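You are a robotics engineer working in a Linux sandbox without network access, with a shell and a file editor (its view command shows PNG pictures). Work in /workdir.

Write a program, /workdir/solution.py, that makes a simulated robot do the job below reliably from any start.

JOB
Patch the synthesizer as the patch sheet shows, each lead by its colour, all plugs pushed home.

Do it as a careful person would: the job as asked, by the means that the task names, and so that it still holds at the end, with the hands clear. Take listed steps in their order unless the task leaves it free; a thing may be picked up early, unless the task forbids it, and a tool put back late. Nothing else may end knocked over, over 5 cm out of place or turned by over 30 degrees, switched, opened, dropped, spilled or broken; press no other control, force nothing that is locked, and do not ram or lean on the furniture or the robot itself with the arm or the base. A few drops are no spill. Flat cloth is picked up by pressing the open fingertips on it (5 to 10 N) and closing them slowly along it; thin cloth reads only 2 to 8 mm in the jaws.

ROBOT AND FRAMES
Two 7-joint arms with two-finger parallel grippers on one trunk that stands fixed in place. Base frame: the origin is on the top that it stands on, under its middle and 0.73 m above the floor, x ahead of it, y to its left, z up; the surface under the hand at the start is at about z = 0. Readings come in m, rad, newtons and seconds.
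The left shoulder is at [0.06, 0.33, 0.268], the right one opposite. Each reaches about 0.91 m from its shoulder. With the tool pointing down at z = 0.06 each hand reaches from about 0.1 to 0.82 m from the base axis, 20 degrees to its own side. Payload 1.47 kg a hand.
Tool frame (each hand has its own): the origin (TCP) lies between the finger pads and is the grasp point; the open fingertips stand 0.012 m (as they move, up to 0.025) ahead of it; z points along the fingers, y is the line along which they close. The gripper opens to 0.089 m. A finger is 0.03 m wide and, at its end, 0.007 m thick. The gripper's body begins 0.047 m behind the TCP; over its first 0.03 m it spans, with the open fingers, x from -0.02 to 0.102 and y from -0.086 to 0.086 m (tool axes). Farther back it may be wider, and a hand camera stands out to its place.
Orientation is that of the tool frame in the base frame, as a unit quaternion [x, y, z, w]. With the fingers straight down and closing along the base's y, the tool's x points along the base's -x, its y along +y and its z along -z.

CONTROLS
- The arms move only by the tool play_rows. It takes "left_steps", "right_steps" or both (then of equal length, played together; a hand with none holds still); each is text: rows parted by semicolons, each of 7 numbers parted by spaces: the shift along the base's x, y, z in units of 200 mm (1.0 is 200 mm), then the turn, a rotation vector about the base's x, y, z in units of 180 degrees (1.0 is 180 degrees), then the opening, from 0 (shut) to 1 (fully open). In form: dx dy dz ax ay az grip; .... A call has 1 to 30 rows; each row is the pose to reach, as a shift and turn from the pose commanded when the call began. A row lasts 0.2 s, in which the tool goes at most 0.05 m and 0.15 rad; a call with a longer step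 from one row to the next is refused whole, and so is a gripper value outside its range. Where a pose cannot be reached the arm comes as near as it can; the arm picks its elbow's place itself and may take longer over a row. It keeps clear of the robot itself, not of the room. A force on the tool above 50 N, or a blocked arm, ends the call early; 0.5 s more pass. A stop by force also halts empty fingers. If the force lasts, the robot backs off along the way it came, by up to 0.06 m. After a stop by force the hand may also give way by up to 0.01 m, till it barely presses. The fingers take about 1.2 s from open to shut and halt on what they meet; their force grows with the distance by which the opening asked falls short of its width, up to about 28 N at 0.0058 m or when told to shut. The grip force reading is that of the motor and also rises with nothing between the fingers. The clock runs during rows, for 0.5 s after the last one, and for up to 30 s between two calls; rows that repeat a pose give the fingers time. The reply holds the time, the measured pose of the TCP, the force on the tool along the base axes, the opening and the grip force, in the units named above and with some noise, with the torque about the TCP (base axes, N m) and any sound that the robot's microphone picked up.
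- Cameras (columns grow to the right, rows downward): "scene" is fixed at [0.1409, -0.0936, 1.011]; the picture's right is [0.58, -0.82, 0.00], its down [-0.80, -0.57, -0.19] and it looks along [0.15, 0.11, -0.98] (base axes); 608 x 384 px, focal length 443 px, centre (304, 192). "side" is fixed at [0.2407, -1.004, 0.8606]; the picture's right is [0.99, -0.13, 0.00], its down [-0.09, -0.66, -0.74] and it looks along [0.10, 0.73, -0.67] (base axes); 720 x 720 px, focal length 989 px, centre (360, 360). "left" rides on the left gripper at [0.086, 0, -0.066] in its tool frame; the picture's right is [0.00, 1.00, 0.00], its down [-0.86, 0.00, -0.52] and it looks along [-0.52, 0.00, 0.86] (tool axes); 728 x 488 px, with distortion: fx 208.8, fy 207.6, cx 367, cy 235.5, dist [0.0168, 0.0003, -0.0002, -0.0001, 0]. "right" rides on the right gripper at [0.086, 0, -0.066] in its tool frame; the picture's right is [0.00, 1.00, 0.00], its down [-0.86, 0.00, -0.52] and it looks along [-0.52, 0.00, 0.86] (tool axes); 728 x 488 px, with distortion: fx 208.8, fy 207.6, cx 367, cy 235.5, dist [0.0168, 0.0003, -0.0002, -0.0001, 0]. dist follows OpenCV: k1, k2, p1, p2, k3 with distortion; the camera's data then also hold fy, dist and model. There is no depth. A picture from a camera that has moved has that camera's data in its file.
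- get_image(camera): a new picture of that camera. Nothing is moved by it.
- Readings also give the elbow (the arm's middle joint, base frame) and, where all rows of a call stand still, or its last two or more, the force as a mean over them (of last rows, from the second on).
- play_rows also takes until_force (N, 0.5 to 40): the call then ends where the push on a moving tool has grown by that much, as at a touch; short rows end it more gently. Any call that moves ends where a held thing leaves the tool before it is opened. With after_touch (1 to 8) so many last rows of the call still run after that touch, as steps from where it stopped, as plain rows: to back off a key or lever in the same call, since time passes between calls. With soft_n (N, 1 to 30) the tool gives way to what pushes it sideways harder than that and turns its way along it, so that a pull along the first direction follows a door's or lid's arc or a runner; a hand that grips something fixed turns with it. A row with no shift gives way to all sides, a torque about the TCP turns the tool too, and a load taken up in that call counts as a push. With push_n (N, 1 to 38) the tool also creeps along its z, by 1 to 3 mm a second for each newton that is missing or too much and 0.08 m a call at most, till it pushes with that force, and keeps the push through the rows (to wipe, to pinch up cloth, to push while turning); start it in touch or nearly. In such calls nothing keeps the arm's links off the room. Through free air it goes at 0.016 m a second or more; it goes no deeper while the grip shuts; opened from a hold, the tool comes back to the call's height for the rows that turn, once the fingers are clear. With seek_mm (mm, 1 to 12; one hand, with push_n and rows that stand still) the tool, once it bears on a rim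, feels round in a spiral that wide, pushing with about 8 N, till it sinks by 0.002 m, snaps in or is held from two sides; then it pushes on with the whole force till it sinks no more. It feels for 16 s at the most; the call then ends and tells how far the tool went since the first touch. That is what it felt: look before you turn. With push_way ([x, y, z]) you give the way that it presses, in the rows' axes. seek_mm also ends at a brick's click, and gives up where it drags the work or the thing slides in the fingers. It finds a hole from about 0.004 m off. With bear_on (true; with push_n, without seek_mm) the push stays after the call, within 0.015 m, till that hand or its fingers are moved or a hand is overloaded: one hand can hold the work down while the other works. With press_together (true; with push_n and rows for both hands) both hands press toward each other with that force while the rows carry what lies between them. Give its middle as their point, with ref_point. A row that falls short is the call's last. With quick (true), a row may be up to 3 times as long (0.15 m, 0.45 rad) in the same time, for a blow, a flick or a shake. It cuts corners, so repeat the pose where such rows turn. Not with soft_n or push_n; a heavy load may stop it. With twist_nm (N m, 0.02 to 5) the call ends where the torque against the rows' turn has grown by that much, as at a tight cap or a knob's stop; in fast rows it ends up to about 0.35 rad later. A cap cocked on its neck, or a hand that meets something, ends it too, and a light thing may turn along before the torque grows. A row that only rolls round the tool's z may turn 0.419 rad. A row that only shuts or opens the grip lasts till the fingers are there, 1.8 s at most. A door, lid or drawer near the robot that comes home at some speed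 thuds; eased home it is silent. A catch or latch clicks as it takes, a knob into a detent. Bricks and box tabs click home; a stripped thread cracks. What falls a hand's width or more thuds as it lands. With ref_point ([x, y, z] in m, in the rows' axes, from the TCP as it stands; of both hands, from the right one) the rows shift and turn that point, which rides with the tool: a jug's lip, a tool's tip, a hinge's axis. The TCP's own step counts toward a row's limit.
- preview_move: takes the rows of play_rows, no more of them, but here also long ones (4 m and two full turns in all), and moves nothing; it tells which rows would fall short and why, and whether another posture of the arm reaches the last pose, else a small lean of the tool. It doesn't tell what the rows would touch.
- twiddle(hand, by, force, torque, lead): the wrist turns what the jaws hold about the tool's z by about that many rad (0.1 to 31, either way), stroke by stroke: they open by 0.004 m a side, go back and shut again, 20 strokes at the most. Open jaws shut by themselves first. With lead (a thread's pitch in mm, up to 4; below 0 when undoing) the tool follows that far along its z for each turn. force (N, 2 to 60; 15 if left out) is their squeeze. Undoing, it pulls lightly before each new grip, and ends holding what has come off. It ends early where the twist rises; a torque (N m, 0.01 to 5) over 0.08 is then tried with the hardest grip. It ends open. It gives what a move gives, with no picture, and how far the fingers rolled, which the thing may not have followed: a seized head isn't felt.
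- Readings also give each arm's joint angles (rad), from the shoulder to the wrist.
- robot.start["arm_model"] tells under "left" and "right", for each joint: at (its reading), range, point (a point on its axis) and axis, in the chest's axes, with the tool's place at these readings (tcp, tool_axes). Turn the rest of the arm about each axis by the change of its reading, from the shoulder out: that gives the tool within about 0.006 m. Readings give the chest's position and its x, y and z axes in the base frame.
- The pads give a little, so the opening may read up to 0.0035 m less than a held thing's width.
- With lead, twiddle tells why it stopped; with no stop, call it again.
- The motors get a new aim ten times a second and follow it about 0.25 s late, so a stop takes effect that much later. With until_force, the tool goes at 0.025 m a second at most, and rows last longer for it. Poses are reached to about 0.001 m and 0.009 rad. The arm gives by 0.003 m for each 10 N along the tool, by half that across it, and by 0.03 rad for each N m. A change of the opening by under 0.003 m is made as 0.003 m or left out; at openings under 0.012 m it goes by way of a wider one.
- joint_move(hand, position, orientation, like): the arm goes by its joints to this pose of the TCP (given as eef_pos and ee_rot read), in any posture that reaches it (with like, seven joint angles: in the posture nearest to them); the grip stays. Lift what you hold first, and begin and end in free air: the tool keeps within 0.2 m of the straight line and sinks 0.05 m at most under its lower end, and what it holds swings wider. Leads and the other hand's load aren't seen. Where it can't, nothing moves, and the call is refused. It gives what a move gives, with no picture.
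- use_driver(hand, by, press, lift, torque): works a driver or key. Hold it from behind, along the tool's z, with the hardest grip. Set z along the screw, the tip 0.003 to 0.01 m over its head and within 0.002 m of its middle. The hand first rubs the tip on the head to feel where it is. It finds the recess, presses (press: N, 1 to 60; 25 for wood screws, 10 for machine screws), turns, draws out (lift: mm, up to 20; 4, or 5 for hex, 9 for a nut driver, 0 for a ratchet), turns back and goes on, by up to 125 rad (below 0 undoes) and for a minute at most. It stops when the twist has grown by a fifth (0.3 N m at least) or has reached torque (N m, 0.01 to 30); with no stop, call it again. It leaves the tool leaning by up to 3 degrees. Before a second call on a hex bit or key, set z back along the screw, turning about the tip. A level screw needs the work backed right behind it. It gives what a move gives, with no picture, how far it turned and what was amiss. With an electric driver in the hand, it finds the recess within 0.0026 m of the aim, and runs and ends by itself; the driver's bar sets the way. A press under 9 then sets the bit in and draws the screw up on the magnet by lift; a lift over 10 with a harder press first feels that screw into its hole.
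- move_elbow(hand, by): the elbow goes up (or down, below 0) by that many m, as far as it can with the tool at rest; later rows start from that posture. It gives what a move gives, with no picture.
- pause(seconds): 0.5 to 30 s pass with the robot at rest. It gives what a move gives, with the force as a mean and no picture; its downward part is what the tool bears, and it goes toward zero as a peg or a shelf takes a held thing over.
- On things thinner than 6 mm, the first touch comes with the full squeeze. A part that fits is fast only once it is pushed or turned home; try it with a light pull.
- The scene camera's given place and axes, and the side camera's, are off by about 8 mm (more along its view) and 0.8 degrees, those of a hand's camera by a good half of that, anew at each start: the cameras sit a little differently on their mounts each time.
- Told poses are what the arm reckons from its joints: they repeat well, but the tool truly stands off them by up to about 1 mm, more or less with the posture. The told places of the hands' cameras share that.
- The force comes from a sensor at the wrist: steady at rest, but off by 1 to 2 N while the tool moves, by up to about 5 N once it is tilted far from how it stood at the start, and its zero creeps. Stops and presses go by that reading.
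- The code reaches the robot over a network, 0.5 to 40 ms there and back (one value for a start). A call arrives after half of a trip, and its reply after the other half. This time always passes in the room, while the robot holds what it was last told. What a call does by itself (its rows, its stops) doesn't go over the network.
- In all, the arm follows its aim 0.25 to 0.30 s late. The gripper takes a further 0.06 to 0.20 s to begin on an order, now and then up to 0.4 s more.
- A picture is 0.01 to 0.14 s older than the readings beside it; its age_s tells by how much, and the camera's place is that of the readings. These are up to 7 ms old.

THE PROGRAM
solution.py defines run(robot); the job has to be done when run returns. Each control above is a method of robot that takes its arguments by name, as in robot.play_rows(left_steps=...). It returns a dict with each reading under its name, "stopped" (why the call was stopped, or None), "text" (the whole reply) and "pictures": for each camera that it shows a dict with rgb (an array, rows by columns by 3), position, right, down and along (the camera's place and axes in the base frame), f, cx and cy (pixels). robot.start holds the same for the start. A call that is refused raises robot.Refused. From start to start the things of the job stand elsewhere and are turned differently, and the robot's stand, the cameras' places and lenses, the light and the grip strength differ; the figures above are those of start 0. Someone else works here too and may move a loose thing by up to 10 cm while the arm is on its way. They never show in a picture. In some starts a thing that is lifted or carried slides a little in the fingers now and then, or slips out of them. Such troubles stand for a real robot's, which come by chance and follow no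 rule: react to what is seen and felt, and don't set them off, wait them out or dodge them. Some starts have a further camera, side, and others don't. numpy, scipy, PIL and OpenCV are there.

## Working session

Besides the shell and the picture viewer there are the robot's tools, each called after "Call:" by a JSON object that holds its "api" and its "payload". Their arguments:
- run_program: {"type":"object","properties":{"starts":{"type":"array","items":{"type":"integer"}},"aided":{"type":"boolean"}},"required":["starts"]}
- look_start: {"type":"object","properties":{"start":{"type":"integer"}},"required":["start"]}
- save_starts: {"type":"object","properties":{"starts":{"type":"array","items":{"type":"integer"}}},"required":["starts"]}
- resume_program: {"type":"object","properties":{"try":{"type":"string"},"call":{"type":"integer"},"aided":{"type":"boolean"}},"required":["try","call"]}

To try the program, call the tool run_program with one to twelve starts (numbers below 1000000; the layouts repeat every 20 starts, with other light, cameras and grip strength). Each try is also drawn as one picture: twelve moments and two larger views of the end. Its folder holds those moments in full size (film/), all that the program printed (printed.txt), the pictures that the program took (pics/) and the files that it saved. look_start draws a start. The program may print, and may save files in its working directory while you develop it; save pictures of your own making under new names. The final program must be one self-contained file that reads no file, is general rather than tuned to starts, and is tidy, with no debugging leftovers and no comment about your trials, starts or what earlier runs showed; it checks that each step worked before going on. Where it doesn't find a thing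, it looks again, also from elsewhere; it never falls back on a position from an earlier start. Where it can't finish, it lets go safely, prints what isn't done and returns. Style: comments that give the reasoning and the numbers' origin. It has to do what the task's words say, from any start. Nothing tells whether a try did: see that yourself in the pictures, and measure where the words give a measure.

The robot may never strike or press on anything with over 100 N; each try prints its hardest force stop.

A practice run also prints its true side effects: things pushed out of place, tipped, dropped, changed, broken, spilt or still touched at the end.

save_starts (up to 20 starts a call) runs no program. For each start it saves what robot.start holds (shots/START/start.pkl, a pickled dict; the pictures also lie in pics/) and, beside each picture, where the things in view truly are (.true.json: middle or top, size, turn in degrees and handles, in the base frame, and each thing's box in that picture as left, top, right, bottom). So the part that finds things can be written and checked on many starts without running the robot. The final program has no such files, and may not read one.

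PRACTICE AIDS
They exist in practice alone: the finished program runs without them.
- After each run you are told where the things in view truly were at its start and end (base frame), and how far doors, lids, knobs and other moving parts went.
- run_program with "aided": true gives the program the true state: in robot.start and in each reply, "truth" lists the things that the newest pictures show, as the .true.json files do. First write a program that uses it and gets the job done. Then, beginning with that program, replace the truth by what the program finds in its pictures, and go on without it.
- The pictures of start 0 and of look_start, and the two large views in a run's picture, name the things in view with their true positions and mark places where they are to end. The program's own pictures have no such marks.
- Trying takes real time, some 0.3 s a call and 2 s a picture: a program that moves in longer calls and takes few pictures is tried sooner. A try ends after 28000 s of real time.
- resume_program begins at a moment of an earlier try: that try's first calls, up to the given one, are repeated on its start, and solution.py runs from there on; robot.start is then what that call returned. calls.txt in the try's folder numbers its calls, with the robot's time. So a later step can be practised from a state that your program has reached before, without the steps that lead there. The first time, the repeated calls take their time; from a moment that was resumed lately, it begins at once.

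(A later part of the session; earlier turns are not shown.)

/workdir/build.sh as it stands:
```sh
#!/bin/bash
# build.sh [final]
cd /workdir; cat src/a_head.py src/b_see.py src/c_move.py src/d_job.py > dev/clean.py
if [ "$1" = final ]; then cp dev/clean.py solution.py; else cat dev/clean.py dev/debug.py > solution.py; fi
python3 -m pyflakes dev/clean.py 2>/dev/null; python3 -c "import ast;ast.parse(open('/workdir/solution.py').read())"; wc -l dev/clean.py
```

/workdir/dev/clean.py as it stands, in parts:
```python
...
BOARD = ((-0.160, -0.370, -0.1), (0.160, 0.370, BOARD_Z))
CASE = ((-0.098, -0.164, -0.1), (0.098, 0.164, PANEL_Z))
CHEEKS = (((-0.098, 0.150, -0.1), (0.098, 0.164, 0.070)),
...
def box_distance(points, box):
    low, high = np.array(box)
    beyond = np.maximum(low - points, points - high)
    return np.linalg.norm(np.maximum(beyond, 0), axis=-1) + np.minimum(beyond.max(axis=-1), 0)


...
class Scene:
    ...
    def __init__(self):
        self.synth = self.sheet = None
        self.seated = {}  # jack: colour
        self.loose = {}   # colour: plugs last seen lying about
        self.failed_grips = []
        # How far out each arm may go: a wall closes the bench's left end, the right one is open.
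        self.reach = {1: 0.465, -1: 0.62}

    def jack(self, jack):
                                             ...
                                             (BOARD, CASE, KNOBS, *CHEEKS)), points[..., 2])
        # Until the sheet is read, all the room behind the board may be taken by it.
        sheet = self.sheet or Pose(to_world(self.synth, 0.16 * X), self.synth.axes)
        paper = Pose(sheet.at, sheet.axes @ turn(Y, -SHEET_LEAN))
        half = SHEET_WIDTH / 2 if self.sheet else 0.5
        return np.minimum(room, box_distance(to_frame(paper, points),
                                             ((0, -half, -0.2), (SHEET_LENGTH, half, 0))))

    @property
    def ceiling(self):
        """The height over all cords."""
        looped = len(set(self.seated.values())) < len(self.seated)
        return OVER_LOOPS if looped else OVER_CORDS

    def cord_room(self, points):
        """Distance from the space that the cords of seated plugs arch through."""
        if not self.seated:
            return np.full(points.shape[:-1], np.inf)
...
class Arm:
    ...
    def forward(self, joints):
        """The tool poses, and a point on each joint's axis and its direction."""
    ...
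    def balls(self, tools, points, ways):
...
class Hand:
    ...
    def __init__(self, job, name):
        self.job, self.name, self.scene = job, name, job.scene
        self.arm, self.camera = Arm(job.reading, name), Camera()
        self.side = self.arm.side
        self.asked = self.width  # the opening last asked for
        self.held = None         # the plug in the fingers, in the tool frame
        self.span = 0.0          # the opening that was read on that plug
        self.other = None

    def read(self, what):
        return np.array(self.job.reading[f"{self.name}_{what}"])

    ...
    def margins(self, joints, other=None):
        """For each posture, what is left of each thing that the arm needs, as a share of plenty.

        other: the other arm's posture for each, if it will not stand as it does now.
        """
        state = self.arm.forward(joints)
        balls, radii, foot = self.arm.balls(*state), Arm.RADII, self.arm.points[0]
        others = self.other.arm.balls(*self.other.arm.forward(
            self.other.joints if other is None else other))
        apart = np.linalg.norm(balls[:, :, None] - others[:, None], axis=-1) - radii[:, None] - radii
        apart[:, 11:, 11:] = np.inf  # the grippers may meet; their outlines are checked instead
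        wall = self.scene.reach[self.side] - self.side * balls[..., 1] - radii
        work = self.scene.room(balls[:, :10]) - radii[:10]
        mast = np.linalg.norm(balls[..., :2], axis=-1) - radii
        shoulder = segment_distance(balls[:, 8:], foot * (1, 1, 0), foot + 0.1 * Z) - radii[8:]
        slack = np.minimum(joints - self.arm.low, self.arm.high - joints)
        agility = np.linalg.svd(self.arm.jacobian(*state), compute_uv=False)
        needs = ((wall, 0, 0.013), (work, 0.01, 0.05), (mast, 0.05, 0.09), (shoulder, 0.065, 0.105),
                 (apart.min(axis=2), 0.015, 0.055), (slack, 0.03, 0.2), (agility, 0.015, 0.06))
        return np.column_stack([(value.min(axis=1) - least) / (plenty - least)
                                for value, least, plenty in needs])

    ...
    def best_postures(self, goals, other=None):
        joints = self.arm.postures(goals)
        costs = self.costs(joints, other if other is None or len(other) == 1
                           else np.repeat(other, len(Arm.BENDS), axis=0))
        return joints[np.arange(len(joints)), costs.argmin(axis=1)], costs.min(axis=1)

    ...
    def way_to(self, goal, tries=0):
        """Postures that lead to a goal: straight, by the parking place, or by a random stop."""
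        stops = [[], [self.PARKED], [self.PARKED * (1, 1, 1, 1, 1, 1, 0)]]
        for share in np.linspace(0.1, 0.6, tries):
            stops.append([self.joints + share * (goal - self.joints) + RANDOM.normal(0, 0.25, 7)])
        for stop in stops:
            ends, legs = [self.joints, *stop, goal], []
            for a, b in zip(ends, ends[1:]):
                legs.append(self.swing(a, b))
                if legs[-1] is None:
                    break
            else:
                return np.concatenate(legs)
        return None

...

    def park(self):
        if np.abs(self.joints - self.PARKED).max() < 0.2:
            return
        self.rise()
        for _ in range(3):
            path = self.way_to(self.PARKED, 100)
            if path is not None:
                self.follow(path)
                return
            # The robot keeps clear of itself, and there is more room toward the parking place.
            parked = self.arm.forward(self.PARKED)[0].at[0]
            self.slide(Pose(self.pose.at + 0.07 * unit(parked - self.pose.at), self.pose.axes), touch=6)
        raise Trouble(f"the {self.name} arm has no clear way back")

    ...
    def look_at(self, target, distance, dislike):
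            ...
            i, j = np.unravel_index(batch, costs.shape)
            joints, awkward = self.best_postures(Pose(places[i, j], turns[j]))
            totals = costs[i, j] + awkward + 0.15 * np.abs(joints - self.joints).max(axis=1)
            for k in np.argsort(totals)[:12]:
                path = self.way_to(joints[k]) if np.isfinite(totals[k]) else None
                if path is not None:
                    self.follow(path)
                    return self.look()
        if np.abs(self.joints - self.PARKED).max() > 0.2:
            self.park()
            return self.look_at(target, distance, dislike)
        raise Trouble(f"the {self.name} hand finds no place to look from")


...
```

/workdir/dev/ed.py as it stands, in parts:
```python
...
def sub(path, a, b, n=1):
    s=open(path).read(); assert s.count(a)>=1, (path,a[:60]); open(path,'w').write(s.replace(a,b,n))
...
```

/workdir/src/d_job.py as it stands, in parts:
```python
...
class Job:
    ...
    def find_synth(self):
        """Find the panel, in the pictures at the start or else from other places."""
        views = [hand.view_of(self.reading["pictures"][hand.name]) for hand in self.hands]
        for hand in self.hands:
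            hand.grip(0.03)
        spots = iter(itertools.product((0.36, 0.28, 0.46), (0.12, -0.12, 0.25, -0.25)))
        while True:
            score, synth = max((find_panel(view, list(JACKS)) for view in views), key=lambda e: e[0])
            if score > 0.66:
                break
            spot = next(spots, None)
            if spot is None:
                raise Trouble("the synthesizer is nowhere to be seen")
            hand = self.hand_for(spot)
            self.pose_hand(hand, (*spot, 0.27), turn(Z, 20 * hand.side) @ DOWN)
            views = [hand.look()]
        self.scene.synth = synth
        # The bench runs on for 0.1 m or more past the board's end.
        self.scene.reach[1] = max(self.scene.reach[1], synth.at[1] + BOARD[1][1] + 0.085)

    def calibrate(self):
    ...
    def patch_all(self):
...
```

```bash
cd /workdir && cat src/b_see.py
```

```text
# ---------------------------------------------------------------------------------- seeing

class Camera:
    """What has been learnt about a hand's camera."""

    def __init__(self):
        self.mount = np.zeros(6)  # shift and turn (rad) from its told place, in its own axes
        self.gains = np.ones(3)   # white balance


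class View:
    """A hand camera's picture, with the geometry that is needed to measure in it."""

    def __init__(self, picture, camera, grippers):
        """grippers: the pose and the opening of each hand, which may hide things."""
        self.picture, self.camera, self.grippers = picture, camera, grippers
        self.rgb = picture["rgb"].astype(np.float32)
        self.grey = self.rgb.mean(axis=2)
        self.height, self.width = self.grey.shape
        self.focal = np.array([picture["f"], picture["fy"]])
        self.middle = np.array([picture["cx"], picture["cy"]])
        self.masks = {}
        self.place(camera.mount)
        self.covered = self.gripper_mask()

    def place(self, mount):
        told = np.column_stack([self.picture[k] for k in ("right", "down", "along")])
        self.at = self.picture["position"] + told @ mount[:3]
        self.axes = told @ Rotation.from_rotvec(mount[3:]).as_matrix()

    def project(self, points):
        """Pixel and depth of each point."""
        local = to_frame(self, points)
        depth = local[..., 2]
        x, y = (np.clip(local[..., i] / np.maximum(depth, 1e-3), -8, 8) for i in (0, 1))
        k1, k2, p1, p2, k3 = self.picture["dist"]
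        r2 = x * x + y * y
        radial = 1 + r2 * (k1 + r2 * (k2 + r2 * k3))
        bent = np.stack([x * radial + 2 * p1 * x * y + p2 * (r2 + 2 * x * x),
                         y * radial + 2 * p2 * x * y + p1 * (r2 + 2 * y * y)], axis=-1)
        return self.middle + self.focal * bent, depth

    def rays(self, pixels):
        scaled = ((np.asarray(pixels) - self.middle) / self.focal).reshape(-1, 1, 2)
        flat = cv2.undistortPoints(scaled, np.eye(3), np.asarray(self.picture["dist"]))[:, 0]
        return unit(np.column_stack([flat, np.ones(len(flat))])) @ self.axes.T

    def lookup(self, image, points, outside=0):
        """The image's value at the pixel nearest to each point."""
        pixels, depth = self.project(points)
        u, v = np.moveaxis(np.rint(pixels).astype(int), -1, 0)
        inside = (depth > 0.02) & (u >= 0) & (u < self.width) & (v >= 0) & (v < self.height)
        values = image[np.where(inside, v, 0), np.where(inside, u, 0)]
        return np.where(inside if image.ndim == 2 else inside[..., None], values, outside)

    def rectify(self, image, frame, xs, ys, z):
        """The image as it falls on a level plane: rows along the frame's x, columns along y."""
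        grid = np.stack(np.broadcast_arrays(xs[:, None], ys[None], z), axis=-1)
        pixels = self.project(to_world(frame, grid))[0].astype(np.float32)
        return cv2.remap(image, pixels[..., 0], pixels[..., 1], cv2.INTER_LINEAR)

    def gripper_mask(self):
        mask = np.zeros(self.grey.shape, np.uint8)
        mask[390:] = 1  # the camera's own gripper body fills the last rows
        for pose, opening in self.grippers:
            for box in gripper_boxes(opening):
                pixels, depth = self.project(to_world(pose, box_corners(box)))
                if depth.min() > 0.03:
                    cv2.fillConvexPoly(mask, cv2.convexHull(np.rint(pixels).astype(np.int32)), 1)
        return cv2.dilate(mask, np.ones((5, 5), np.uint8)) > 0

    def shows(self, points):
        return ~self.lookup(self.covered, points, True)

    def mask(self, colour):
        """How much of each pixel has a lead's colour, from 0 to 1."""
        if colour not in self.masks:
            rgb = cv2.GaussianBlur(self.rgb * self.camera.gains.astype(np.float32), (0, 0), 0.6)
            hue, saturation, value = cv2.split(cv2.cvtColor(rgb, cv2.COLOR_RGB2HSV))
            saturation *= value / (value + 6)  # grain alone gives dark pixels a colour
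            for name, (own, tolerance, least) in COLOURS.items():
                off = np.abs((hue - own + 180) % 360 - 180)
                self.masks[name] = (np.clip((tolerance - off) / 6 + 0.5, 0, 1)
                                    * np.clip((saturation - least) / 0.2 + 0.5, 0, 1))
        return self.masks[colour]


def balance_white(view, synth):
    """The board is a neutral grey, and the median passes over what lies on it."""
    spots = np.array([(x, y, BOARD_Z) for x in np.arange(-0.145, 0.15, 0.005)
                      for y in np.arange(-0.35, 0.35, 0.005) if x < -0.125 or abs(y) > 0.24])
    spots = to_world(synth, spots)
    spots = spots[view.shows(spots)]
    if len(spots) < 100:
        raise Trouble("too little of the board is in view")
    grey = np.median(view.lookup(view.rgb, spots), axis=0)
    view.camera.gains = grey.mean() / grey


def ring_scores(image, step):
    """Normalised correlation of a rectified picture with a jack's ring."""
    reach = int(0.0115 / step)
    r = np.hypot(*np.mgrid[-reach:reach + 1, -reach:reach + 1]) * step
    window = (r < 0.0115).astype(np.float32)
    window /= window.sum()
    ring = np.clip(np.minimum(r - RING[0], RING[1] - r) / 0.001 + 0.5, 0, 1)
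    ring -= np.sum(ring * window)
    ring /= np.sqrt(np.sum(ring ** 2 * window))
    spread = cv2.filter2D(image ** 2, -1, window) - cv2.filter2D(image, -1, window) ** 2
    # The floor under the spread keeps the grain on a plain surface from scoring.
    return cv2.filter2D(image, -1, ring * window) / np.sqrt(np.maximum(spread, 0) + 9)


def find_panel(view, jacks):
    """Search the whole picture for these jacks' rings: the mean score, and the frame."""
    step = 0.0015
    xs, ys = np.arange(0.0, 0.7, step), np.arange(-0.5, 0.5, step)
    flat = view.rectify(view.grey, Pose(np.zeros(3), np.eye(3)), xs, ys, PANEL_Z)
    # The blur and widening allow for a camera that is not yet calibrated.
    scores = cv2.dilate(np.maximum(ring_scores(flat, step), 0), np.ones((3, 3), np.uint8))
    scores = cv2.GaussianBlur(scores, (0, 0), 0.7)
    best = (0.0, None)
    for yaw in np.arange(-45, 46, 1.5):
        axes = turn(Z, yaw)
        shifts = [np.rint((axes @ JACKS[jack])[:2] / step).astype(int) for jack in jacks]
        total = sum(np.roll(scores, -shift, axis=(0, 1)) for shift in shifts) / len(jacks)
        i, j = np.unravel_index(total.argmax(), total.shape)
        if total[i, j] > best[0]:
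            best = (total[i, j], Pose(np.array([xs[i], ys[j], 0.0]), axes))
    return best


def find_rings(view, synth, jacks, reach):
    """The pixels at the middle of those jacks' rings that show clearly near their places."""
    step, found = 0.0005, {}
    border = int(0.012 / step)
    span = np.arange(-reach - border * step, reach + border * step, step)
    for jack in jacks:
        x, y, z = JACKS[jack]
        rim = [(x + dx, y + dy, z) for dx in (-0.008, 0.008) for dy in (-0.008, 0.008)]
        if not view.shows(to_world(synth, rim)).all():
            continue
        scores = ring_scores(view.rectify(view.grey, synth, x + span, y + span, z), step)
        inner = scores[border:-border, border:-border]
        i, j = np.unravel_index(inner.argmax(), inner.shape)
        if inner[i, j] > 0.72 and 0 < i < len(inner) - 1 and 0 < j < len(inner) - 1:
            fine = [0.5 * (a - c) / (a - 2 * b + c)
                    for a, b, c in (inner[i - 1:i + 2, j], inner[i, j - 1:j + 2])]
            dx, dy = span[[i + border, j + border]] + step * np.array(fine)
            found[jack] = view.project(to_world(synth, (x + dx, y + dy, z)))[0]
    return found


def fit_panel(sightings, synth, cameras=()):
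    """Fit the synthesizer's frame, and these cameras' mounts, to (view, rings) pairs."""
    # The cameras sit about 4 mm and half a degree off their told places.
    expected = np.array([0.004] * 3 + [0.008] * 3)

    def apply(values):
        for camera, mount in zip(cameras, values[3:].reshape(-1, 6)):
            camera.mount = mount * expected
        for view, _ in sightings:
            if view.camera in cameras:
                view.place(view.camera.mount)
        return Pose(synth.at + 0.001 * np.array([*values[:2], 0]), turn(Z, values[2]) @ synth.axes)

    def misses(values):
        frame = apply(values)
        pixels = [view.project(to_world(frame, [JACKS[jack] for jack in rings]))[0]
                  - list(rings.values()) for view, rings in sightings if rings]
        return np.concatenate([np.concatenate(pixels).ravel() / 0.5, values[3:]])

    first = np.concatenate([np.zeros(3)] + [camera.mount / expected for camera in cameras])
    fit = least_squares(misses, first, loss="soft_l1")
    return apply(fit.x), 0.5 * np.median(np.abs(fit.fun))


def sheet_points(across, up):
    """Points on the paper in the sheet's frame, which lies at the middle of its lower edge."""
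    across, up = np.broadcast_arrays(across, up)
    lean = np.radians(SHEET_LEAN)
    return np.stack([up * np.cos(lean), across, up * np.sin(lean)], axis=-1)


def read_sheet(view, synth):
    """The sheet's frame and, for each colour, the two jacks that the sheet draws in it."""
    across = np.array([(2.5 - column) * SHEET_PITCH for _, column in JACKS])
    up = np.array([SHEET_ROWS[row] for row, _ in JACKS])
    rgb = view.rgb * view.camera.gains.astype(np.float32)
    darkest = cv2.GaussianBlur(rgb.min(axis=2), (0, 0), 1.2)
    ink = 1 - darkest / (cv2.dilate(darkest, np.ones((25, 25), np.uint8)) + 1)
    ink[view.covered] = 0

    def inked(places, axes, dy, dup):
        return view.lookup(ink, places[:, None] + sheet_points(across + dy, up + dup) @ axes.T)

    def search(middle, yaws, reach, step):
        """Every jack is drawn as a dot with bare paper beside it, below the header strip."""
        span = np.arange(-reach, reach + step / 2, step)
        places = middle + np.array(list(itertools.product(span, span, [0])))
        best = (-np.inf, None, None)
        for yaw in yaws:
            axes = turn(Z, yaw)
            dots = sum(inked(places, axes, dy, dup) for dy, dup in
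                       ((0.004, 0), (-0.004, 0), (0, 0.004), (0, -0.004))) / 4
            paper = sum(inked(places, axes, dy, dup) for dy, dup in
                        ((0.017, 0), (-0.017, 0), (0.006, -0.014), (-0.006, -0.014))) / 4
            header = inked(places, axes, 0.026, SHEET_HEADER - up)
            scores = np.minimum(dots - paper, 0.5).mean(axis=1) + 0.2 * header.mean(axis=1)
            if scores.max() > best[0]:
                best = (scores.max(), places[scores.argmax()], yaw)
        return best[1:]

    # The sheet stands somewhere behind the board.
    place, yaw = search(to_world(synth, 0.24 * X), range(-24, 25, 4), 0.16, 0.005)
    place, yaw = search(place, yaw + np.arange(-3, 4), 0.008, 0.001)
    sheet = Pose(place, turn(Z, yaw))

    disc = np.array([(dy, dup) for dy in np.linspace(-0.006, 0.006, 7)
                     for dup in np.linspace(-0.005, 0.005, 7)])
    spots = to_world(sheet, sheet_points(across[:, None] + disc[:, 0], up[:, None] + disc[:, 1]))
    if not view.shows(spots).all():
        raise Trouble("part of the sheet is hidden")
    patch = {}
    for colour in COLOURS:
        filled = view.lookup(view.mask(colour), spots).mean(axis=1)
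        patch[colour] = [jack for jack, share in zip(JACKS, filled) if share > 0.55]
        if sorted(row for row, _ in patch[colour]) != ["IN", "OUT"]:
            raise Trouble(f"the sheet's {colour} lead is not clear")
    return sheet, patch


def plug_outline(eye, rays, centres, axes):
    """For each plug and ray: how far the ray passes outside the plug's coloured part, and
    where along the plug it passes."""
    offsets = centres - eye
    cos = axes @ rays.T
    sin = np.sqrt(np.maximum(1 - cos ** 2, 1e-4))
    across = np.abs(np.cross(axes, offsets) @ rays.T) / sin
    along = (cos * (offsets @ rays.T) - np.sum(offsets * axes, axis=1)[:, None]) / sin ** 2

    def cylinder(start, end, radius):
        cap = np.sqrt(np.maximum(radius ** 2 - across ** 2, 0)) * np.abs(cos)
        return np.maximum(across - radius, np.maximum(start - along, along - end) * sin - cap)

    sleeve = np.interp(along, (TAIL, SHOULDER), (0.0028, 0.0043))
    coloured = np.minimum(cylinder(SHOULDER, -SHOULDER, BARREL_RADIUS),
                          cylinder(TAIL - 0.004, SHOULDER, sleeve))
    metal = np.minimum(cylinder(-SHOULDER, COLLAR, 0.006), cylinder(COLLAR, TIP, PIN_RADIUS))
    return np.where(cos < 0, np.maximum(coloured, -metal), coloured), along


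def behind_case(synth, eye, points):
    """Whether the synthesizer stands between the eye and each point."""
    start = to_frame(synth, eye)
    way = to_frame(synth, points) - start
    case = np.array(CASE) + [[-0.003, -0.003, 0], [0.003, 0.003, 0.005]]  # with cheeks and doubt
    ends = (case[:, None] - start) / np.where(way == 0, 1e-9, way)
    enter, leave = ends.min(axis=0).max(axis=-1), ends.max(axis=0).min(axis=-1)
    return (enter < leave) & (enter < 1) & (leave > 0)


class Evidence:
    """The pixels of one view round a point, to compare with the outline of a plug."""

    def __init__(self, view, colour, synth, centre):
        self.eye = view.at
        self.range = np.linalg.norm(centre - view.at)
        pixels = view.project(centre + box_corners(((-0.03,) * 3, (0.03,) * 3)))[0]
        low = np.maximum(pixels.min(axis=0).astype(int), 0)
        high = np.minimum(pixels.max(axis=0).astype(int), (view.width, view.height))
        stride = 2 if self.range < 0.14 else 1
        u, v = (a.ravel() for a in np.meshgrid(*map(np.arange, low, high, (stride, stride))))
        self.pixel = self.range / view.focal[0]
        self.rays = view.rays(np.column_stack([u, v])) if len(u) else np.zeros((0, 3))
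        self.seen = view.mask(colour)[v, u]
        # Where something else may be in front, the lack of colour tells nothing.
        others = sum(view.mask(other)[v, u] for other in COLOURS if other != colour)
        self.hidden = (view.covered[v, u] | (others > 0.3)
                       | behind_case(synth, view.at, view.at + self.rays * (self.range - 0.01)))
        self.keep(np.linalg.norm(np.cross(self.rays, centre - view.at), axis=1) < 0.038)

    def keep(self, chosen):
        self.rays, self.seen, self.hidden = self.rays[chosen], self.seen[chosen], self.hidden[chosen]

    def outline(self, plug):
        return (a[0] for a in plug_outline(self.eye, self.rays, plug.centre[None], plug.axis[None]))

    def misses(self, outside, blur):
        """The colour that the outline predicts, less the colour seen."""
        miss = 0.5 - 0.5 * np.tanh(outside / blur) - self.seen
        return np.where(self.hidden, np.minimum(miss, 0), miss)

    def match(self, plug):
        """The share of the plug in plain view, and how well the colour fills just that outline."""
        outside, along = self.outline(plug)
        inside = outside < -0.6 * self.pixel
        border = (outside > self.pixel) & (outside < self.pixel + 0.004) & (along > TAIL)
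        plain = inside & (~self.hidden | (self.seen > 0.5))
        if plain.sum() < 8 or not border.any():
            return 0.0, 0.0
        return plain.sum() / inside.sum(), self.seen[plain].mean() - self.seen[border].mean()


def fit_plug(views, colour, synth, plug):
    """Refine a plug's pose on its outline in the views. Gives the pose and each view's match."""
    first = plug
    # One view cannot tell depth, so there the plug keeps its height and its slope.
    stiffness = np.array([1, 1, 1 if len(views) > 1 else 400])
    for blur in (0.0022, 0.0):
        evidence = [Evidence(view, colour, synth, plug.centre) for view in views]
        for item in evidence:
            outside, along = item.outline(plug)
            item.keep((outside < 0.005 + 2 * blur) & (along > TAIL))
        base, sideways = plug, np.linalg.svd(plug.axis[None])[2][1:]

        def moved(values):
            return Plug(base.centre + 0.001 * values[:3],
                        unit(base.axis + 0.05 * values[3:5] @ sideways))

        def misses(values):
            trial = moved(values)
            # A threshold makes an outline a little too wide or narrow: one value for each view.
            parts = [item.misses(next(item.outline(trial)) + 0.5 * item.pixel * bias,
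                                 max(blur, item.pixel)) for item, bias in zip(evidence, values[5:])]
            return np.concatenate(parts + [0.3 * values[5:],
                                           25 * stiffness * (trial.centre - first.centre),
                                           0.7 * stiffness * (trial.axis - first.axis)])

        plug = moved(least_squares(misses, np.zeros(5 + len(views)), loss="soft_l1", f_scale=0.3,
                                   ftol=1e-4, max_nfev=25).x)
    return plug, np.array([Evidence(view, colour, synth, plug.centre).match(plug) for view in views])


def is_plug(matches, views_needed=2):
    """Whether enough views show the plug plainly, and none that could see it speaks against it."""
    plain = matches[matches[:, 0] > 0.35, 1]
    return len(plain) >= views_needed and plain.min() > 0.42 and plain.mean() > 0.58


def guess_plug(views, colour, synth, point):
    """The pose near a point whose outline best fills the colour, from all directions."""
    count = np.arange(160)
    z, spin = 1 - (count + 0.5) / 80, count * np.pi * (3 - np.sqrt(5))  # an even spiral
    ways = np.column_stack([np.sqrt(1 - z * z) * np.cos(spin), np.sqrt(1 - z * z) * np.sin(spin), z])
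    axes = np.tile(ways, (5, 1))
    centres = point + axes * np.repeat(np.linspace(-0.010, 0.010, 5), len(ways))[:, None]
    costs = np.zeros(len(axes))
    for view in views:
        item = Evidence(view, colour, synth, point)
        item.keep(slice(None, None, len(item.rays) // 700 + 1))
        if len(item.rays):
            outside = plug_outline(item.eye, item.rays, centres, axes)[0]
            costs += np.mean(item.misses(outside, 0.002) ** 2, axis=1)
    return Plug(centres[costs.argmin()], axes[costs.argmin()])


def find_plugs(views, colour, synth, wanted):
    """The plugs of a colour that two or more views agree on, at the places that wanted allows."""
    # A barrel is three times as thick as its cord: it lies where every view shows thick colour.
    thickness = []
    for view in views:
        solid = cv2.morphologyEx((view.mask(colour) > 0.5).astype(np.uint8), cv2.MORPH_CLOSE,
                                 np.ones((3, 3), np.uint8))
        thickness.append(cv2.distanceTransform(solid, cv2.DIST_L2, 5))
    candidates = []
    for view, thick in zip(views, thickness):
        smooth = cv2.GaussianBlur(thick, (0, 0), 1.5)
        v, u = np.nonzero((smooth == cv2.dilate(smooth, np.ones((11, 11), np.uint8))) & (thick > 2.5))
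        for ray in view.rays(np.column_stack([u, v])) if len(u) else ():
            points = view.at + ray * np.arange(0.08, 0.6, 0.002)[:, None]
            points = points[wanted(points)]
            radii = np.array([other.lookup(image, points) * other.project(points)[1] / other.focal[0]
                              for other, image in zip(views, thickness)])
            score = np.sort(np.where(radii < 0.013, np.minimum(radii, BARREL_RADIUS), 0), axis=0)
            if len(points) and score[-2].max() > 0.004:
                best = (score[-2] + 0.5 * score.sum(axis=0)).argmax()
                candidates.append((score[-2, best], points[best]))
    found, tried = [], []
    for _, point in sorted(candidates, key=lambda candidate: -candidate[0]):
        if len(tried) == 10 or any(np.linalg.norm(point - other) < 0.012 for other in tried):
            continue
        tried.append(point)
        plug, matches = fit_plug(views, colour, synth, guess_plug(views, colour, synth, point))
        if is_plug(matches) and wanted(plug.centre[None])[0]:
            found.append((np.sum(matches[:, 0] * matches[:, 1]), plug))
    plugs = []
    for _, plug in sorted(found, key=lambda entry: -entry[0]):
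        # Lines of sight to two different plugs also cross: a blob can serve only one plug.
        sights = [(view.at, view.at + unit(plug.centre - view.at)) for view in views]
        if not any(segment_distance(plug_points(other, SHOULDER, COLLAR), *sight).min() < 0.006
                   for other in plugs for sight in sights):
            plugs.append(plug)
    return plugs
```

```bash
cd /workdir && cat dev/debug.py; cat rs; cat sm; cat lg; cat dev/ed.py; cat dev/h5.py; cat dev/rv.py; ls runs
```

```text
# ======== development wrapper (not part of the final program) ========
import time as _time, pickle as _pickle, traceback as _tb, os as _os
np.set_printoptions(precision=4, suppress=True, linewidth=220)
_LOG = open('log.txt', 'w'); _VIEWS = []; _T0 = _time.time(); _N = [0]
def _log(*a):
    print('[%4.0f]' % (_time.time() - _T0), *a, file=_LOG, flush=True)
_print = print
def print(*a, **k):
    if not k: _log('PRINT', *a)
    _print(*a, **k)
def _truth(job, colour=None):
    if 'truth' not in job.robot.start: return []
    r = job.robot.preview_move(left_steps='0 0 0 0 0 0 1')
    return [(t['name'][0], t['centre'], t['yaw'], t['tilt']) for t in r.get('truth', []) if 'plug' in t['name'] and (colour is None or colour in t['name'])]
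def _fmt(p): return 'c%s ax%s' % (p.centre + 0.0085 * p.axis, p.axis.round(3))
_call = Job.call
def _dcall(self, control, **a):
    try: _call(self, control, **a)
    except Trouble as t:
        _log('  REFUSED', control, a, t); raise
    r = self.reading; h = a.get('hand') or ('left' if 'left_steps' in a else 'right')
    extra = [l.replace('the force on the tool changed by as much as was asked; the commanded pose now l','TOUCH|').split('|')[0][:400] for l in r['text'].split('\n') if not l.startswith(('left_', 'right_', 'chest', 'clock')) and 'joints allow' not in l]
    dq = '' if 'like' not in a else 'dq%.2f' % np.abs(np.array(a['like']) - r[h + '_joint angles']).max()
    _N[0] += 1
    if 'heard' in r['text'] or (r['stopped'] and 'as was asked' not in r['stopped']): _log('  NOTE', 't%.0f' % r['clock'], extra)
    _log('   ', control[:5], h[0], '#%d' % _N[0], 't%.0f' % r['clock'], r[h + '_eef_pos'], 'q', np.round(r[h + '_joint angles'], 2), dq, 'F', r[h + '_wrist_force'], 'w', r[h + '_gripper_width'], a.get('until_force', ''), extra or '')
Job.call = _dcall
_view_of = Hand.view_of
def _dview(self, picture):
    v = _view_of(self, picture); v.index = len(_VIEWS)
    _VIEWS.append(dict(hand=self.name, picture={**picture, 'rgb': cv2.imencode('.jpg', picture['rgb'], [cv2.IMWRITE_JPEG_QUALITY, 97, cv2.IMWRITE_JPEG_SAMPLING_FACTOR, cv2.IMWRITE_JPEG_SAMPLING_FACTOR_444])[1]}, mount=self.camera.mount.copy(), gains=self.camera.gains.copy(),
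                       grippers=[(tuple(p), w) for p, w in v.grippers], synth=self.scene.synth and tuple(self.scene.synth), seated=dict(self.scene.seated)))
    _log('    view', v.index, self.name, v.at.round(3)); return v
Hand.view_of = _dview
def _wrap(owner, name, show=None, truth=False):
    f = getattr(owner, name) if owner else globals()[name]
    def g(*a, **k):
        t = _time.time()
        if owner: _log(name, *[x for x in a[1:] if isinstance(x, (str, bool)) or (isinstance(x, tuple) and isinstance(x[0], str))])
        try: r = f(*a, **k)
        except Trouble as e:
            _log('  <-', name, 'TROUBLE', e, _truth(a[0]) if truth else ''); raise
        if show: _log('  <-', name, '%.1fs' % (_time.time() - t), show(a, r))
        if truth: _log('     TRUTH', _truth(a[0], next((x for x in a[1:] if isinstance(x, str)), None)))
        return r
    setattr(owner, name, g) if owner else globals().__setitem__(name, g)
def _grip(g): return g and '%s %s open %.3f cost %.2f held %s %s q %s' % (g.hand.name, _fmt(g.plug), g.opening, g.cost, g.held.centre, g.held.axis.round(2), g.joints.round(2))
_SHOW = dict(
    calibrate=(lambda a, r: (a[0].scene.synth.at, a[0].scene.synth.axes[1, 0], [(h.camera.mount, h.camera.gains) for h in a[0].hands]), False),
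    find_patch=(lambda a, r: (a[0].scene.sheet.at, a[0].patch), False),
    survey=(lambda a, r: {c: [_fmt(p) for p in v] for c, v in a[0].scene.loose.items()}, False),
    find_loose=(lambda a, r: [_fmt(p) for p in r], True), take=(lambda a, r: _fmt(in_world(a[1].hand.pose, a[1].hand.held)), True),
    choose_direct=(lambda a, r: r and (_grip(r[0]), r[1]), False), choose_grip=(lambda a, r: _grip(r), False), draw_out=(None, True),
    regrip=(None, False), insert=(None, True), push_home=(None, False), plug_in=(None, False), let_go=(None, False), leave=(None, True), inspect=(None, False), lay_down=(None, False), bring=(lambda a, r: r, False))
def _probe(self, colour, look=False):
    for h in self.hands:
        if h.held is not None:
            if look: h.look()
            _log('  probe', _fmt(in_world(h.pose, h.held)), _truth(self, colour)); return
    _log('  probe', _truth(self, colour))
Job.probe = _probe
for _n, (_s, _t) in _SHOW.items():
    if hasattr(Job, _n): _wrap(Job, _n, _s, _t)
_fs = Job.follow_synth
def _dfs(self, view, *a):
    b = self.scene.synth; r = _fs(self, view, *a)
    if self.scene.synth is not b: _log('  SYNTH MOVED', view.index, self.scene.synth.at - b.at, self.scene.synth.axes[1, 0] - b.axes[1, 0])
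    elif not r: _log('  synth', view.index, r)
    return r
Job.follow_synth = _dfs
_wrap(None, 'fit_plug', lambda a, r: ([v.index for v in a[0]], a[1], _fmt(r[0]), r[1].round(2).tolist()))
_plug_in = Job.plug_in; _SNAP = []
def _snap(self, colour):
    sc = self.scene
    _SNAP.append(dict(clock=self.reading['clock'], synth=tuple(sc.synth), sheet=tuple(sc.sheet), seated=dict(sc.seated), loose={c: [tuple(p) for p in v] for c, v in sc.loose.items()}, reach=dict(sc.reach),
                      patch=self.patch, last=dict(self.last_seen), cams=[(h.camera.mount, h.camera.gains) for h in self.hands]))
    _pickle.dump(_SNAP, open('snaps.pkl', 'wb')); _log('SNAP', len(_SNAP) - 1, 'clock', self.reading['clock'])
    return _plug_in(self, colour)
Job.plug_in = _snap
_RESUME = None
def _resumed(robot):
    job = Job(robot); d = _pickle.loads(_RESUME); sc = job.scene
    sc.synth, sc.sheet, sc.seated, sc.reach, job.patch, job.last_seen = Pose(*d['synth']), Pose(*d['sheet']), d['seated'], d['reach'], d['patch'], d['last']
    sc.loose = {c: [Plug(*p) for p in v] for c, v in d['loose'].items()}
    for h, (m, g) in zip(job.hands, d['cams']): h.camera.mount, h.camera.gains = m, g
    job.patch_all(); [h.park() for h in job.hands]; print(job.left_undone())
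_run = run
def run(robot):
    try: (_resumed if robot.start['clock'] > 1 else _run)(robot)
    except Exception:
        _log(_tb.format_exc()); _print(_tb.format_exc()[-700:])
    finally:
        _pickle.dump(_VIEWS, open('views.pkl', 'wb')); _log('END')
#!/bin/bash
# rs RUN SNAP [extra.py]: build a debug solution that resumes from a snapshot; prints the call number
cd /workdir; ./build.sh >/dev/null
python3 - "$@" <<'P'
import sys,glob,pickle
d=glob.glob('/workdir/runs/%s*'%sys.argv[1])[0]; s=pickle.load(open(d+'/snaps.pkl','rb'))[int(sys.argv[2])]
t=open('solution.py').read().replace('_RESUME = None','_RESUME = %r'%pickle.dumps(s))
if len(sys.argv)>3: t+=open(sys.argv[3]).read()
open('solution.py','w').write(t)
n=[l.split() for l in open(d+'/calls.txt')]
print(d.split('/')[-1],'clock',s['clock'],[(a[0],a[3]) for a in n if abs(float(a[1])-s['clock'])<0.06])
P
#!/bin/bash
# sm RUN: one line per event
cd /workdir; for d in runs/$1*; do echo "== $d"; grep -E "PRINT|NOTE|SYNTH|synth [0-9]|SNAP|Traceback|Error|REFUSED|END|push_home|draw_out " $d/log.txt | grep -v -E "<- draw_out" | sed -E "s/'the (left|right) tool went since the first touch: /\1/; s/, 'stopped in row 5 .*//; s/^\[ *[0-9]+\] *//" | cut -c1-${2:-130} | awk '/^SNAP/{printf "\n%s@%d ", $2, $4; next} {printf "| %s ", $0} END{print ""}' | sed 's/PRINT //g; s/NOTE //g'; done
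#!/bin/bash
# lg RUN : condensed log
grep -v -E "^\[ *[0-9]+\]     (joint|play_|view)" /workdir/runs/$1*/log.txt | grep -v -E "fit_plug" | cut -c1-${2:-230}
A,B,C,D,G='src/a_head.py','src/b_see.py','src/c_move.py','src/d_job.py','dev/debug.py'
def sub(path, a, b, n=1):
    s=open(path).read(); assert s.count(a)>=1, (path,a[:60]); open(path,'w').write(s.replace(a,b,n))
def cut(path, start, end, new=''):
    s=open(path).read(); i=s.index(start); j=s.index(end,i) if end else len(s); open(path,'w').write(s[:i]+new+s[j:])
exec(open('dev/t3.py').read().split("if __name__")[0])
import glob
def load(run,i,n=0):
    job=setup(n); sc=job.scene; d=pickle.load(open(glob.glob(f'runs/{run}*')[0]+'/snaps.pkl','rb'))[i]
    sc.synth, sc.sheet, sc.seated, sc.reach, job.patch, job.last_seen = Pose(*d['synth']), Pose(*d['sheet']), d['seated'], d['reach'], d['patch'], d['last']
    sc.loose = {c: [Plug(*p) for p in v] for c, v in d['loose'].items()}
    return job
def put(h,q,w=None):
    T=h.arm.forward(np.array(q,float))[0]; r=h.job.reading; r[h.name+'_joint angles']=np.array(q,float); r[h.name+'_eef_pos']=T.at[0]; r[h.name+'_ee_rot']=Rotation.from_matrix(T.axes[0]).as_quat()
    if w: r[h.name+'_gripper_width']=w
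if __name__=='__main__':
    job=load('010',6); h=job.left; sc=job.scene; sc.loose['green']=[]
    put(job.right,Hand.PARKED); put(h,[0.38,-0.51,0.63,2.5,-0.52,0.58,1.74],0.015); h.held=Plug(np.array([0,0,0.0195]),Z)
    place=sc.jack(('OUT',5)); yaws=np.arange(-180,180,10)
    tools = stack([upright(h.held, place + (COLLAR - TIP) * Z, yaw) for yaw in yaws])
    q,c=h.best_postures(tools,Hand.PARKED[None]); room=sc.hand_room(tools,0.027)
    for y,a,b,r in zip(yaws,q,c,room):
        p,k=carry_route(h,h.pose,h.joints,upright(h.held,place+HOVER*Z,y),h.held,OVER_CORDS); print(y,a.round(2),b.round(2),r.round(3),k)
import pickle,json,time,sys,glob,os
exec(open('/workdir/dev/clean.py').read())
np.set_printoptions(precision=4,suppress=True,linewidth=200)
class Run:
    def __init__(s,name):
        s.dir=glob.glob(f'/workdir/runs/{name}*')[0]; s.V=pickle.load(open(s.dir+'/views.pkl','rb'))
    def view(s,i):
        d=s.V[i]; cam=Camera(); cam.mount=d['mount']; cam.gains=d['gains']
        pic={**d['picture'],'rgb':cv2.imdecode(d['picture']['rgb'],1)}
        v=View(pic,cam,[(Pose(*p),w) for p,w in d['grippers']]); v.synth=d['synth'] and Pose(*d['synth']); v.seated=d['seated']; v.index=i; v.hand=d['hand']; return v
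def crop(v,centre,half=0.06,size=480,plugs=(),colour=None,gain=1.4,cover=False):
    uv,d=v.project(centre); r=half*208/d; k=size/(2*r)
    u,w=np.meshgrid(uv[0]+(np.arange(size)-size/2)/k,uv[1]+(np.arange(size)-size/2)/k); u=u.astype(np.float32); w=w.astype(np.float32)
    src=v.rgb*gain if colour is None else np.dstack([v.mask(colour)*255]*2+[v.covered*120.]).astype(np.float32)
    im=np.clip(cv2.remap(src,u,w,cv2.INTER_CUBIC),0,255).astype(np.uint8)
    rays=v.rays(np.c_[u.ravel(),w.ravel()].astype(float))
    for p,c in zip(plugs,((255,0,255),(0,255,255),(255,255,255))):
        o=plug_outline(v.at,rays,p.centre[None],p.axis[None])[0].reshape(size,size)
        cs,_=cv2.findContours((o<0).astype(np.uint8),cv2.RETR_LIST,cv2.CHAIN_APPROX_NONE); cv2.drawContours(im,cs,-1,c,1)
        t=(v.project(p.centre+TIP*p.axis)[0]-uv)*k+size/2; cv2.circle(im,tuple(int(a) for a in t),3,c,1)
    return im
def show(ims,n=3,name='z'):
    ims=list(ims)
    while len(ims)%n: ims.append(ims[0]*0)
    cv2.imwrite(f'/workdir/mine/{name}.png',np.vstack([np.hstack(ims[i:i+n]) for i in range(0,len(ims),n)])[...,::-1])
def full(r,idx,n=2,gain=1.2,name='z',scale=1):
    ims=[]
    for i in idx:
        im=np.clip(r.view(i).rgb*gain,0,255).astype(np.uint8)
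        if scale!=1: im=cv2.resize(im,None,fx=scale,fy=scale,interpolation=cv2.INTER_AREA)
        cv2.putText(im,str(i),(5,20),0,0.6,(255,255,0),2); ims.append(im)
    show(ims,n,name)
002_start0
003_start0
004_start0
005_start0
007_start0
008_start0
009_start0
010_start0
011_start0
012_start0
013_start0
014_start0
015_start0
016_start1
016_start2
```

```bash
cd /workdir && mkdir -p dev/old4 && cp src/* dev/old4/ && cat dev/t3.py | head -40 && cat > dev/e1.py <<'E'
exec(open('dev/ed.py').read())
# wall
sub(C,'''        # How far out each arm may go: a wall closes the bench's left end, the right one is open.
        self.reach = {1: 0.465, -1: 0.62}
''','''        self.wall = 0.42  # its y; until the board is found, as near as the shoulder allows
''')
sub(C,'''    @property
    def ceiling(self):''','''    def side_room(self, points):
        """Distance from the wall at the bench's left end, which steps back into a doorway level
        with the shoulder, and from a bound past the bench's open right end."""
        return np.min([box_distance(points, ((0.075, self.wall, -1), (2, 2, 2))),
                       self.wall + 0.04 - points[..., 1], points[..., 1] + 0.63], axis=0)

    @property
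    def ceiling(self):''')
sub(C,"wall = self.scene.reach[self.side] - self.side * balls[..., 1] - radii","wall = self.scene.side_room(balls) - radii")
sub(C,"needs = ((wall, 0, 0.013),","needs = ((wall, 0.008, 0.03),")
sub(C,'''        self.other = None

''','''        self.parked, self.other = self.PARKED, None

''')
sub(C,"stops = [[], [self.PARKED], [self.PARKED * (1, 1, 1, 1, 1, 1, 0)]]","stops = [[], [self.parked], [self.parked * (1, 1, 1, 1, 1, 1, 0)]]")
sub(C,'''    def park(self):
        if np.abs(self.joints - self.PARKED).max() < 0.2:
            return''','''    def choose_parking(self):
        """Where the wall is near, the parked arm has to keep its elbow in."""
        joints, cost = self.best_postures(self.arm.forward(self.PARKED)[0], self.PARKED[None])
        if np.isfinite(cost[0]):
            self.parked = joints[0]

    @property
    def is_parked(self):
        return np.abs(self.joints - self.parked).max() < 0.2

    def park(self):
        if self.is_parked:
            return''')
sub(C,"self.way_to(self.PARKED, 100)","self.way_to(self.parked, 100)")
sub(C,"parked = self.arm.forward(self.PARKED)[0].at[0]","parked = self.arm.forward(self.parked)[0].at[0]")
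sub(C,"        if np.abs(self.joints - self.PARKED).max() > 0.2:\n            self.park()","        if not self.is_parked:\n            self.park()")
sub(D,"Hand.PARKED[None]","hand.other.parked[None]",5)
sub(D,'''        # The bench runs on for 0.1 m or more past the board's end.
        self.scene.reach[1] = max(self.scene.reach[1], synth.at[1] + BOARD[1][1] + 0.085)
''','''        self.scene.wall = synth.at[1] + BOARD[1][1] + BOARD_TO_WALL
        for hand in self.hands:
            hand.choose_parking()
''')
sub(A,"CASE = (","BOARD_TO_WALL = 0.13  # the bench runs on so far past the board's left end\nCASE = (")
sub(G,"reach=dict(sc.reach)","wall=sc.wall")
sub(G,"sc.seated, sc.reach, job.patch","sc.seated, sc.wall, job.patch")
sub(G,"d['seated'], d['reach'], d['patch']","d['seated'], d.get('wall', d['synth'][0][1] + 0.5), d['patch']")
sub(G,"    job.patch_all(); [h.park()","    [h.choose_parking() for h in job.hands]; job.patch_all(); [h.park()")
sub('dev/h5.py',"sc.seated, sc.reach, job.patch","sc.seated, sc.wall, job.patch")
sub('dev/h5.py',"d['seated'], d['reach'], d['patch']","d['seated'], d.get('wall', d['synth'][0][1] + 0.5), d['patch']")
sub('dev/h5.py',"    return job\n","    [h.choose_parking() for h in job.hands]\n    return job\n")
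E
python3 dev/e1.py && ./build.sh && grep -n "PARKED\|reach\b" src/*.py
```

```text
import pickle,json,time,sys
exec(open('dev/clean.py').read())
np.set_printoptions(precision=3,suppress=True,linewidth=200)
class Fake:
    class Refused(Exception): pass
    def __init__(s,n): s.start=pickle.load(open(f'shots/{n}/start.pkl','rb'))
def setup(n):
    job=Job(Fake(n)); T=json.load(open(f'shots/{n}/pics/000_scene.true.json'))['things']; d={t['name']:t for t in T}
    sy=d['desktop synthesizer']; sc=job.scene
    sc.synth=Pose(np.array(sy['centre'][:2]+[0]),turn(Z,sy['yaw']+90)); sh=d['patch sheet']; sc.sheet=Pose(np.array([sh['centre'][0]-0.095,sh['centre'][1],0]),np.eye(3))
    for side in(1,): sc.reach[side]=max(0.465,side*sc.synth.at[1]+0.455)
    for c,ys in dict(green=(.332,.288),blue=(.237,.193),yellow=(-.193,-.237),red=(-.288,-.332)).items():
        sc.loose[c]=[Plug(to_world(sc.synth,(-0.0875,y,0.0165)),sc.synth.axes@-X) for y in ys]
    job.reading=dict(job.reading)
    for h in job.hands: job.reading[h.name+'_joint angles']=Hand.PARKED; job.reading[h.name+'_gripper_width']=0.03
    return job
def gs(g): return g and 'y%.3f open %.3f cost %.2f held %s %s q %s z %s'%(g.plug.centre[1],g.opening,g.cost,g.held.centre,g.held.axis,g.joints.round(2),g.tool.axes[:,2])
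if __name__=='__main__':
  for n in map(int,sys.argv[1:]):
    job=setup(n); sc=job.scene; print('start',n,sc.synth.at,job.left.arm.forward(Hand.PARKED)[0],job.left.costs(Hand.PARKED[None]))
    for c,jack in (('blue',('OUT',0)),('yellow',('IN',5)),('red',('OUT',3)),('green',('IN',3))):
        for p in sc.loose[c]:
            t=time.time(); h=job.hand_for(p.centre); g=plan_final_grip(h,p,jack); print(c,'%.1fs'%(time.time()-t),gs(g))
            if g: print('     ',[(a,round(b,2)) for a,b in np.array(find_headings(h,g.held,jack)[:5]).tolist()])
        if c in('blue','yellow'):
            sc.loose[c]=[min(sc.loose[c],key=lambda p:abs(p.centre[1]-sc.synth.at[1]))]; sc.seated[jack]=c
            t=time.time(); r=job.plan_shift(sc.loose[c],c,jack); print('  shift %.1fs'%(time.time()-t),r and (gs(r[0]),to_frame(sc.synth,r[1].centre),r[1].axis)); sc.loose[c]=[]
1877 dev/clean.py
src/b_see.py:102:    reach = int(0.0115 / step)
src/b_see.py:103:    r = np.hypot(*np.mgrid[-reach:reach + 1, -reach:reach + 1]) * step
src/b_see.py:133:def find_rings(view, synth, jacks, reach):
src/b_see.py:137:    span = np.arange(-reach - border * step, reach + border * step, step)
src/b_see.py:197:    def search(middle, yaws, reach, step):
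src/b_see.py:199:        span = np.arange(-reach, reach + step / 2, step)
src/c_move.py:172:        """The postures that reach the goals, from these seeds; NaN where none is found."""
src/c_move.py:217:    PARKED = np.array([0, -0.45, 0, 1.95, 0, 0.7, -2.3])  # at its own side, over the other's way
src/c_move.py:226:        self.parked, self.other = self.PARKED, None
src/c_move.py:282:        joints = np.where(valid[:, None], joints, self.PARKED)
src/c_move.py:381:        joints, cost = self.best_postures(self.arm.forward(self.PARKED)[0], self.PARKED[None])
src/d_job.py:4:# how far the pads reach down past its axis.
src/d_job.py:312:    def follow_synth(self, view, reach=0.006):
src/d_job.py:320:        rings = find_rings(view, synth, jacks, reach)
```

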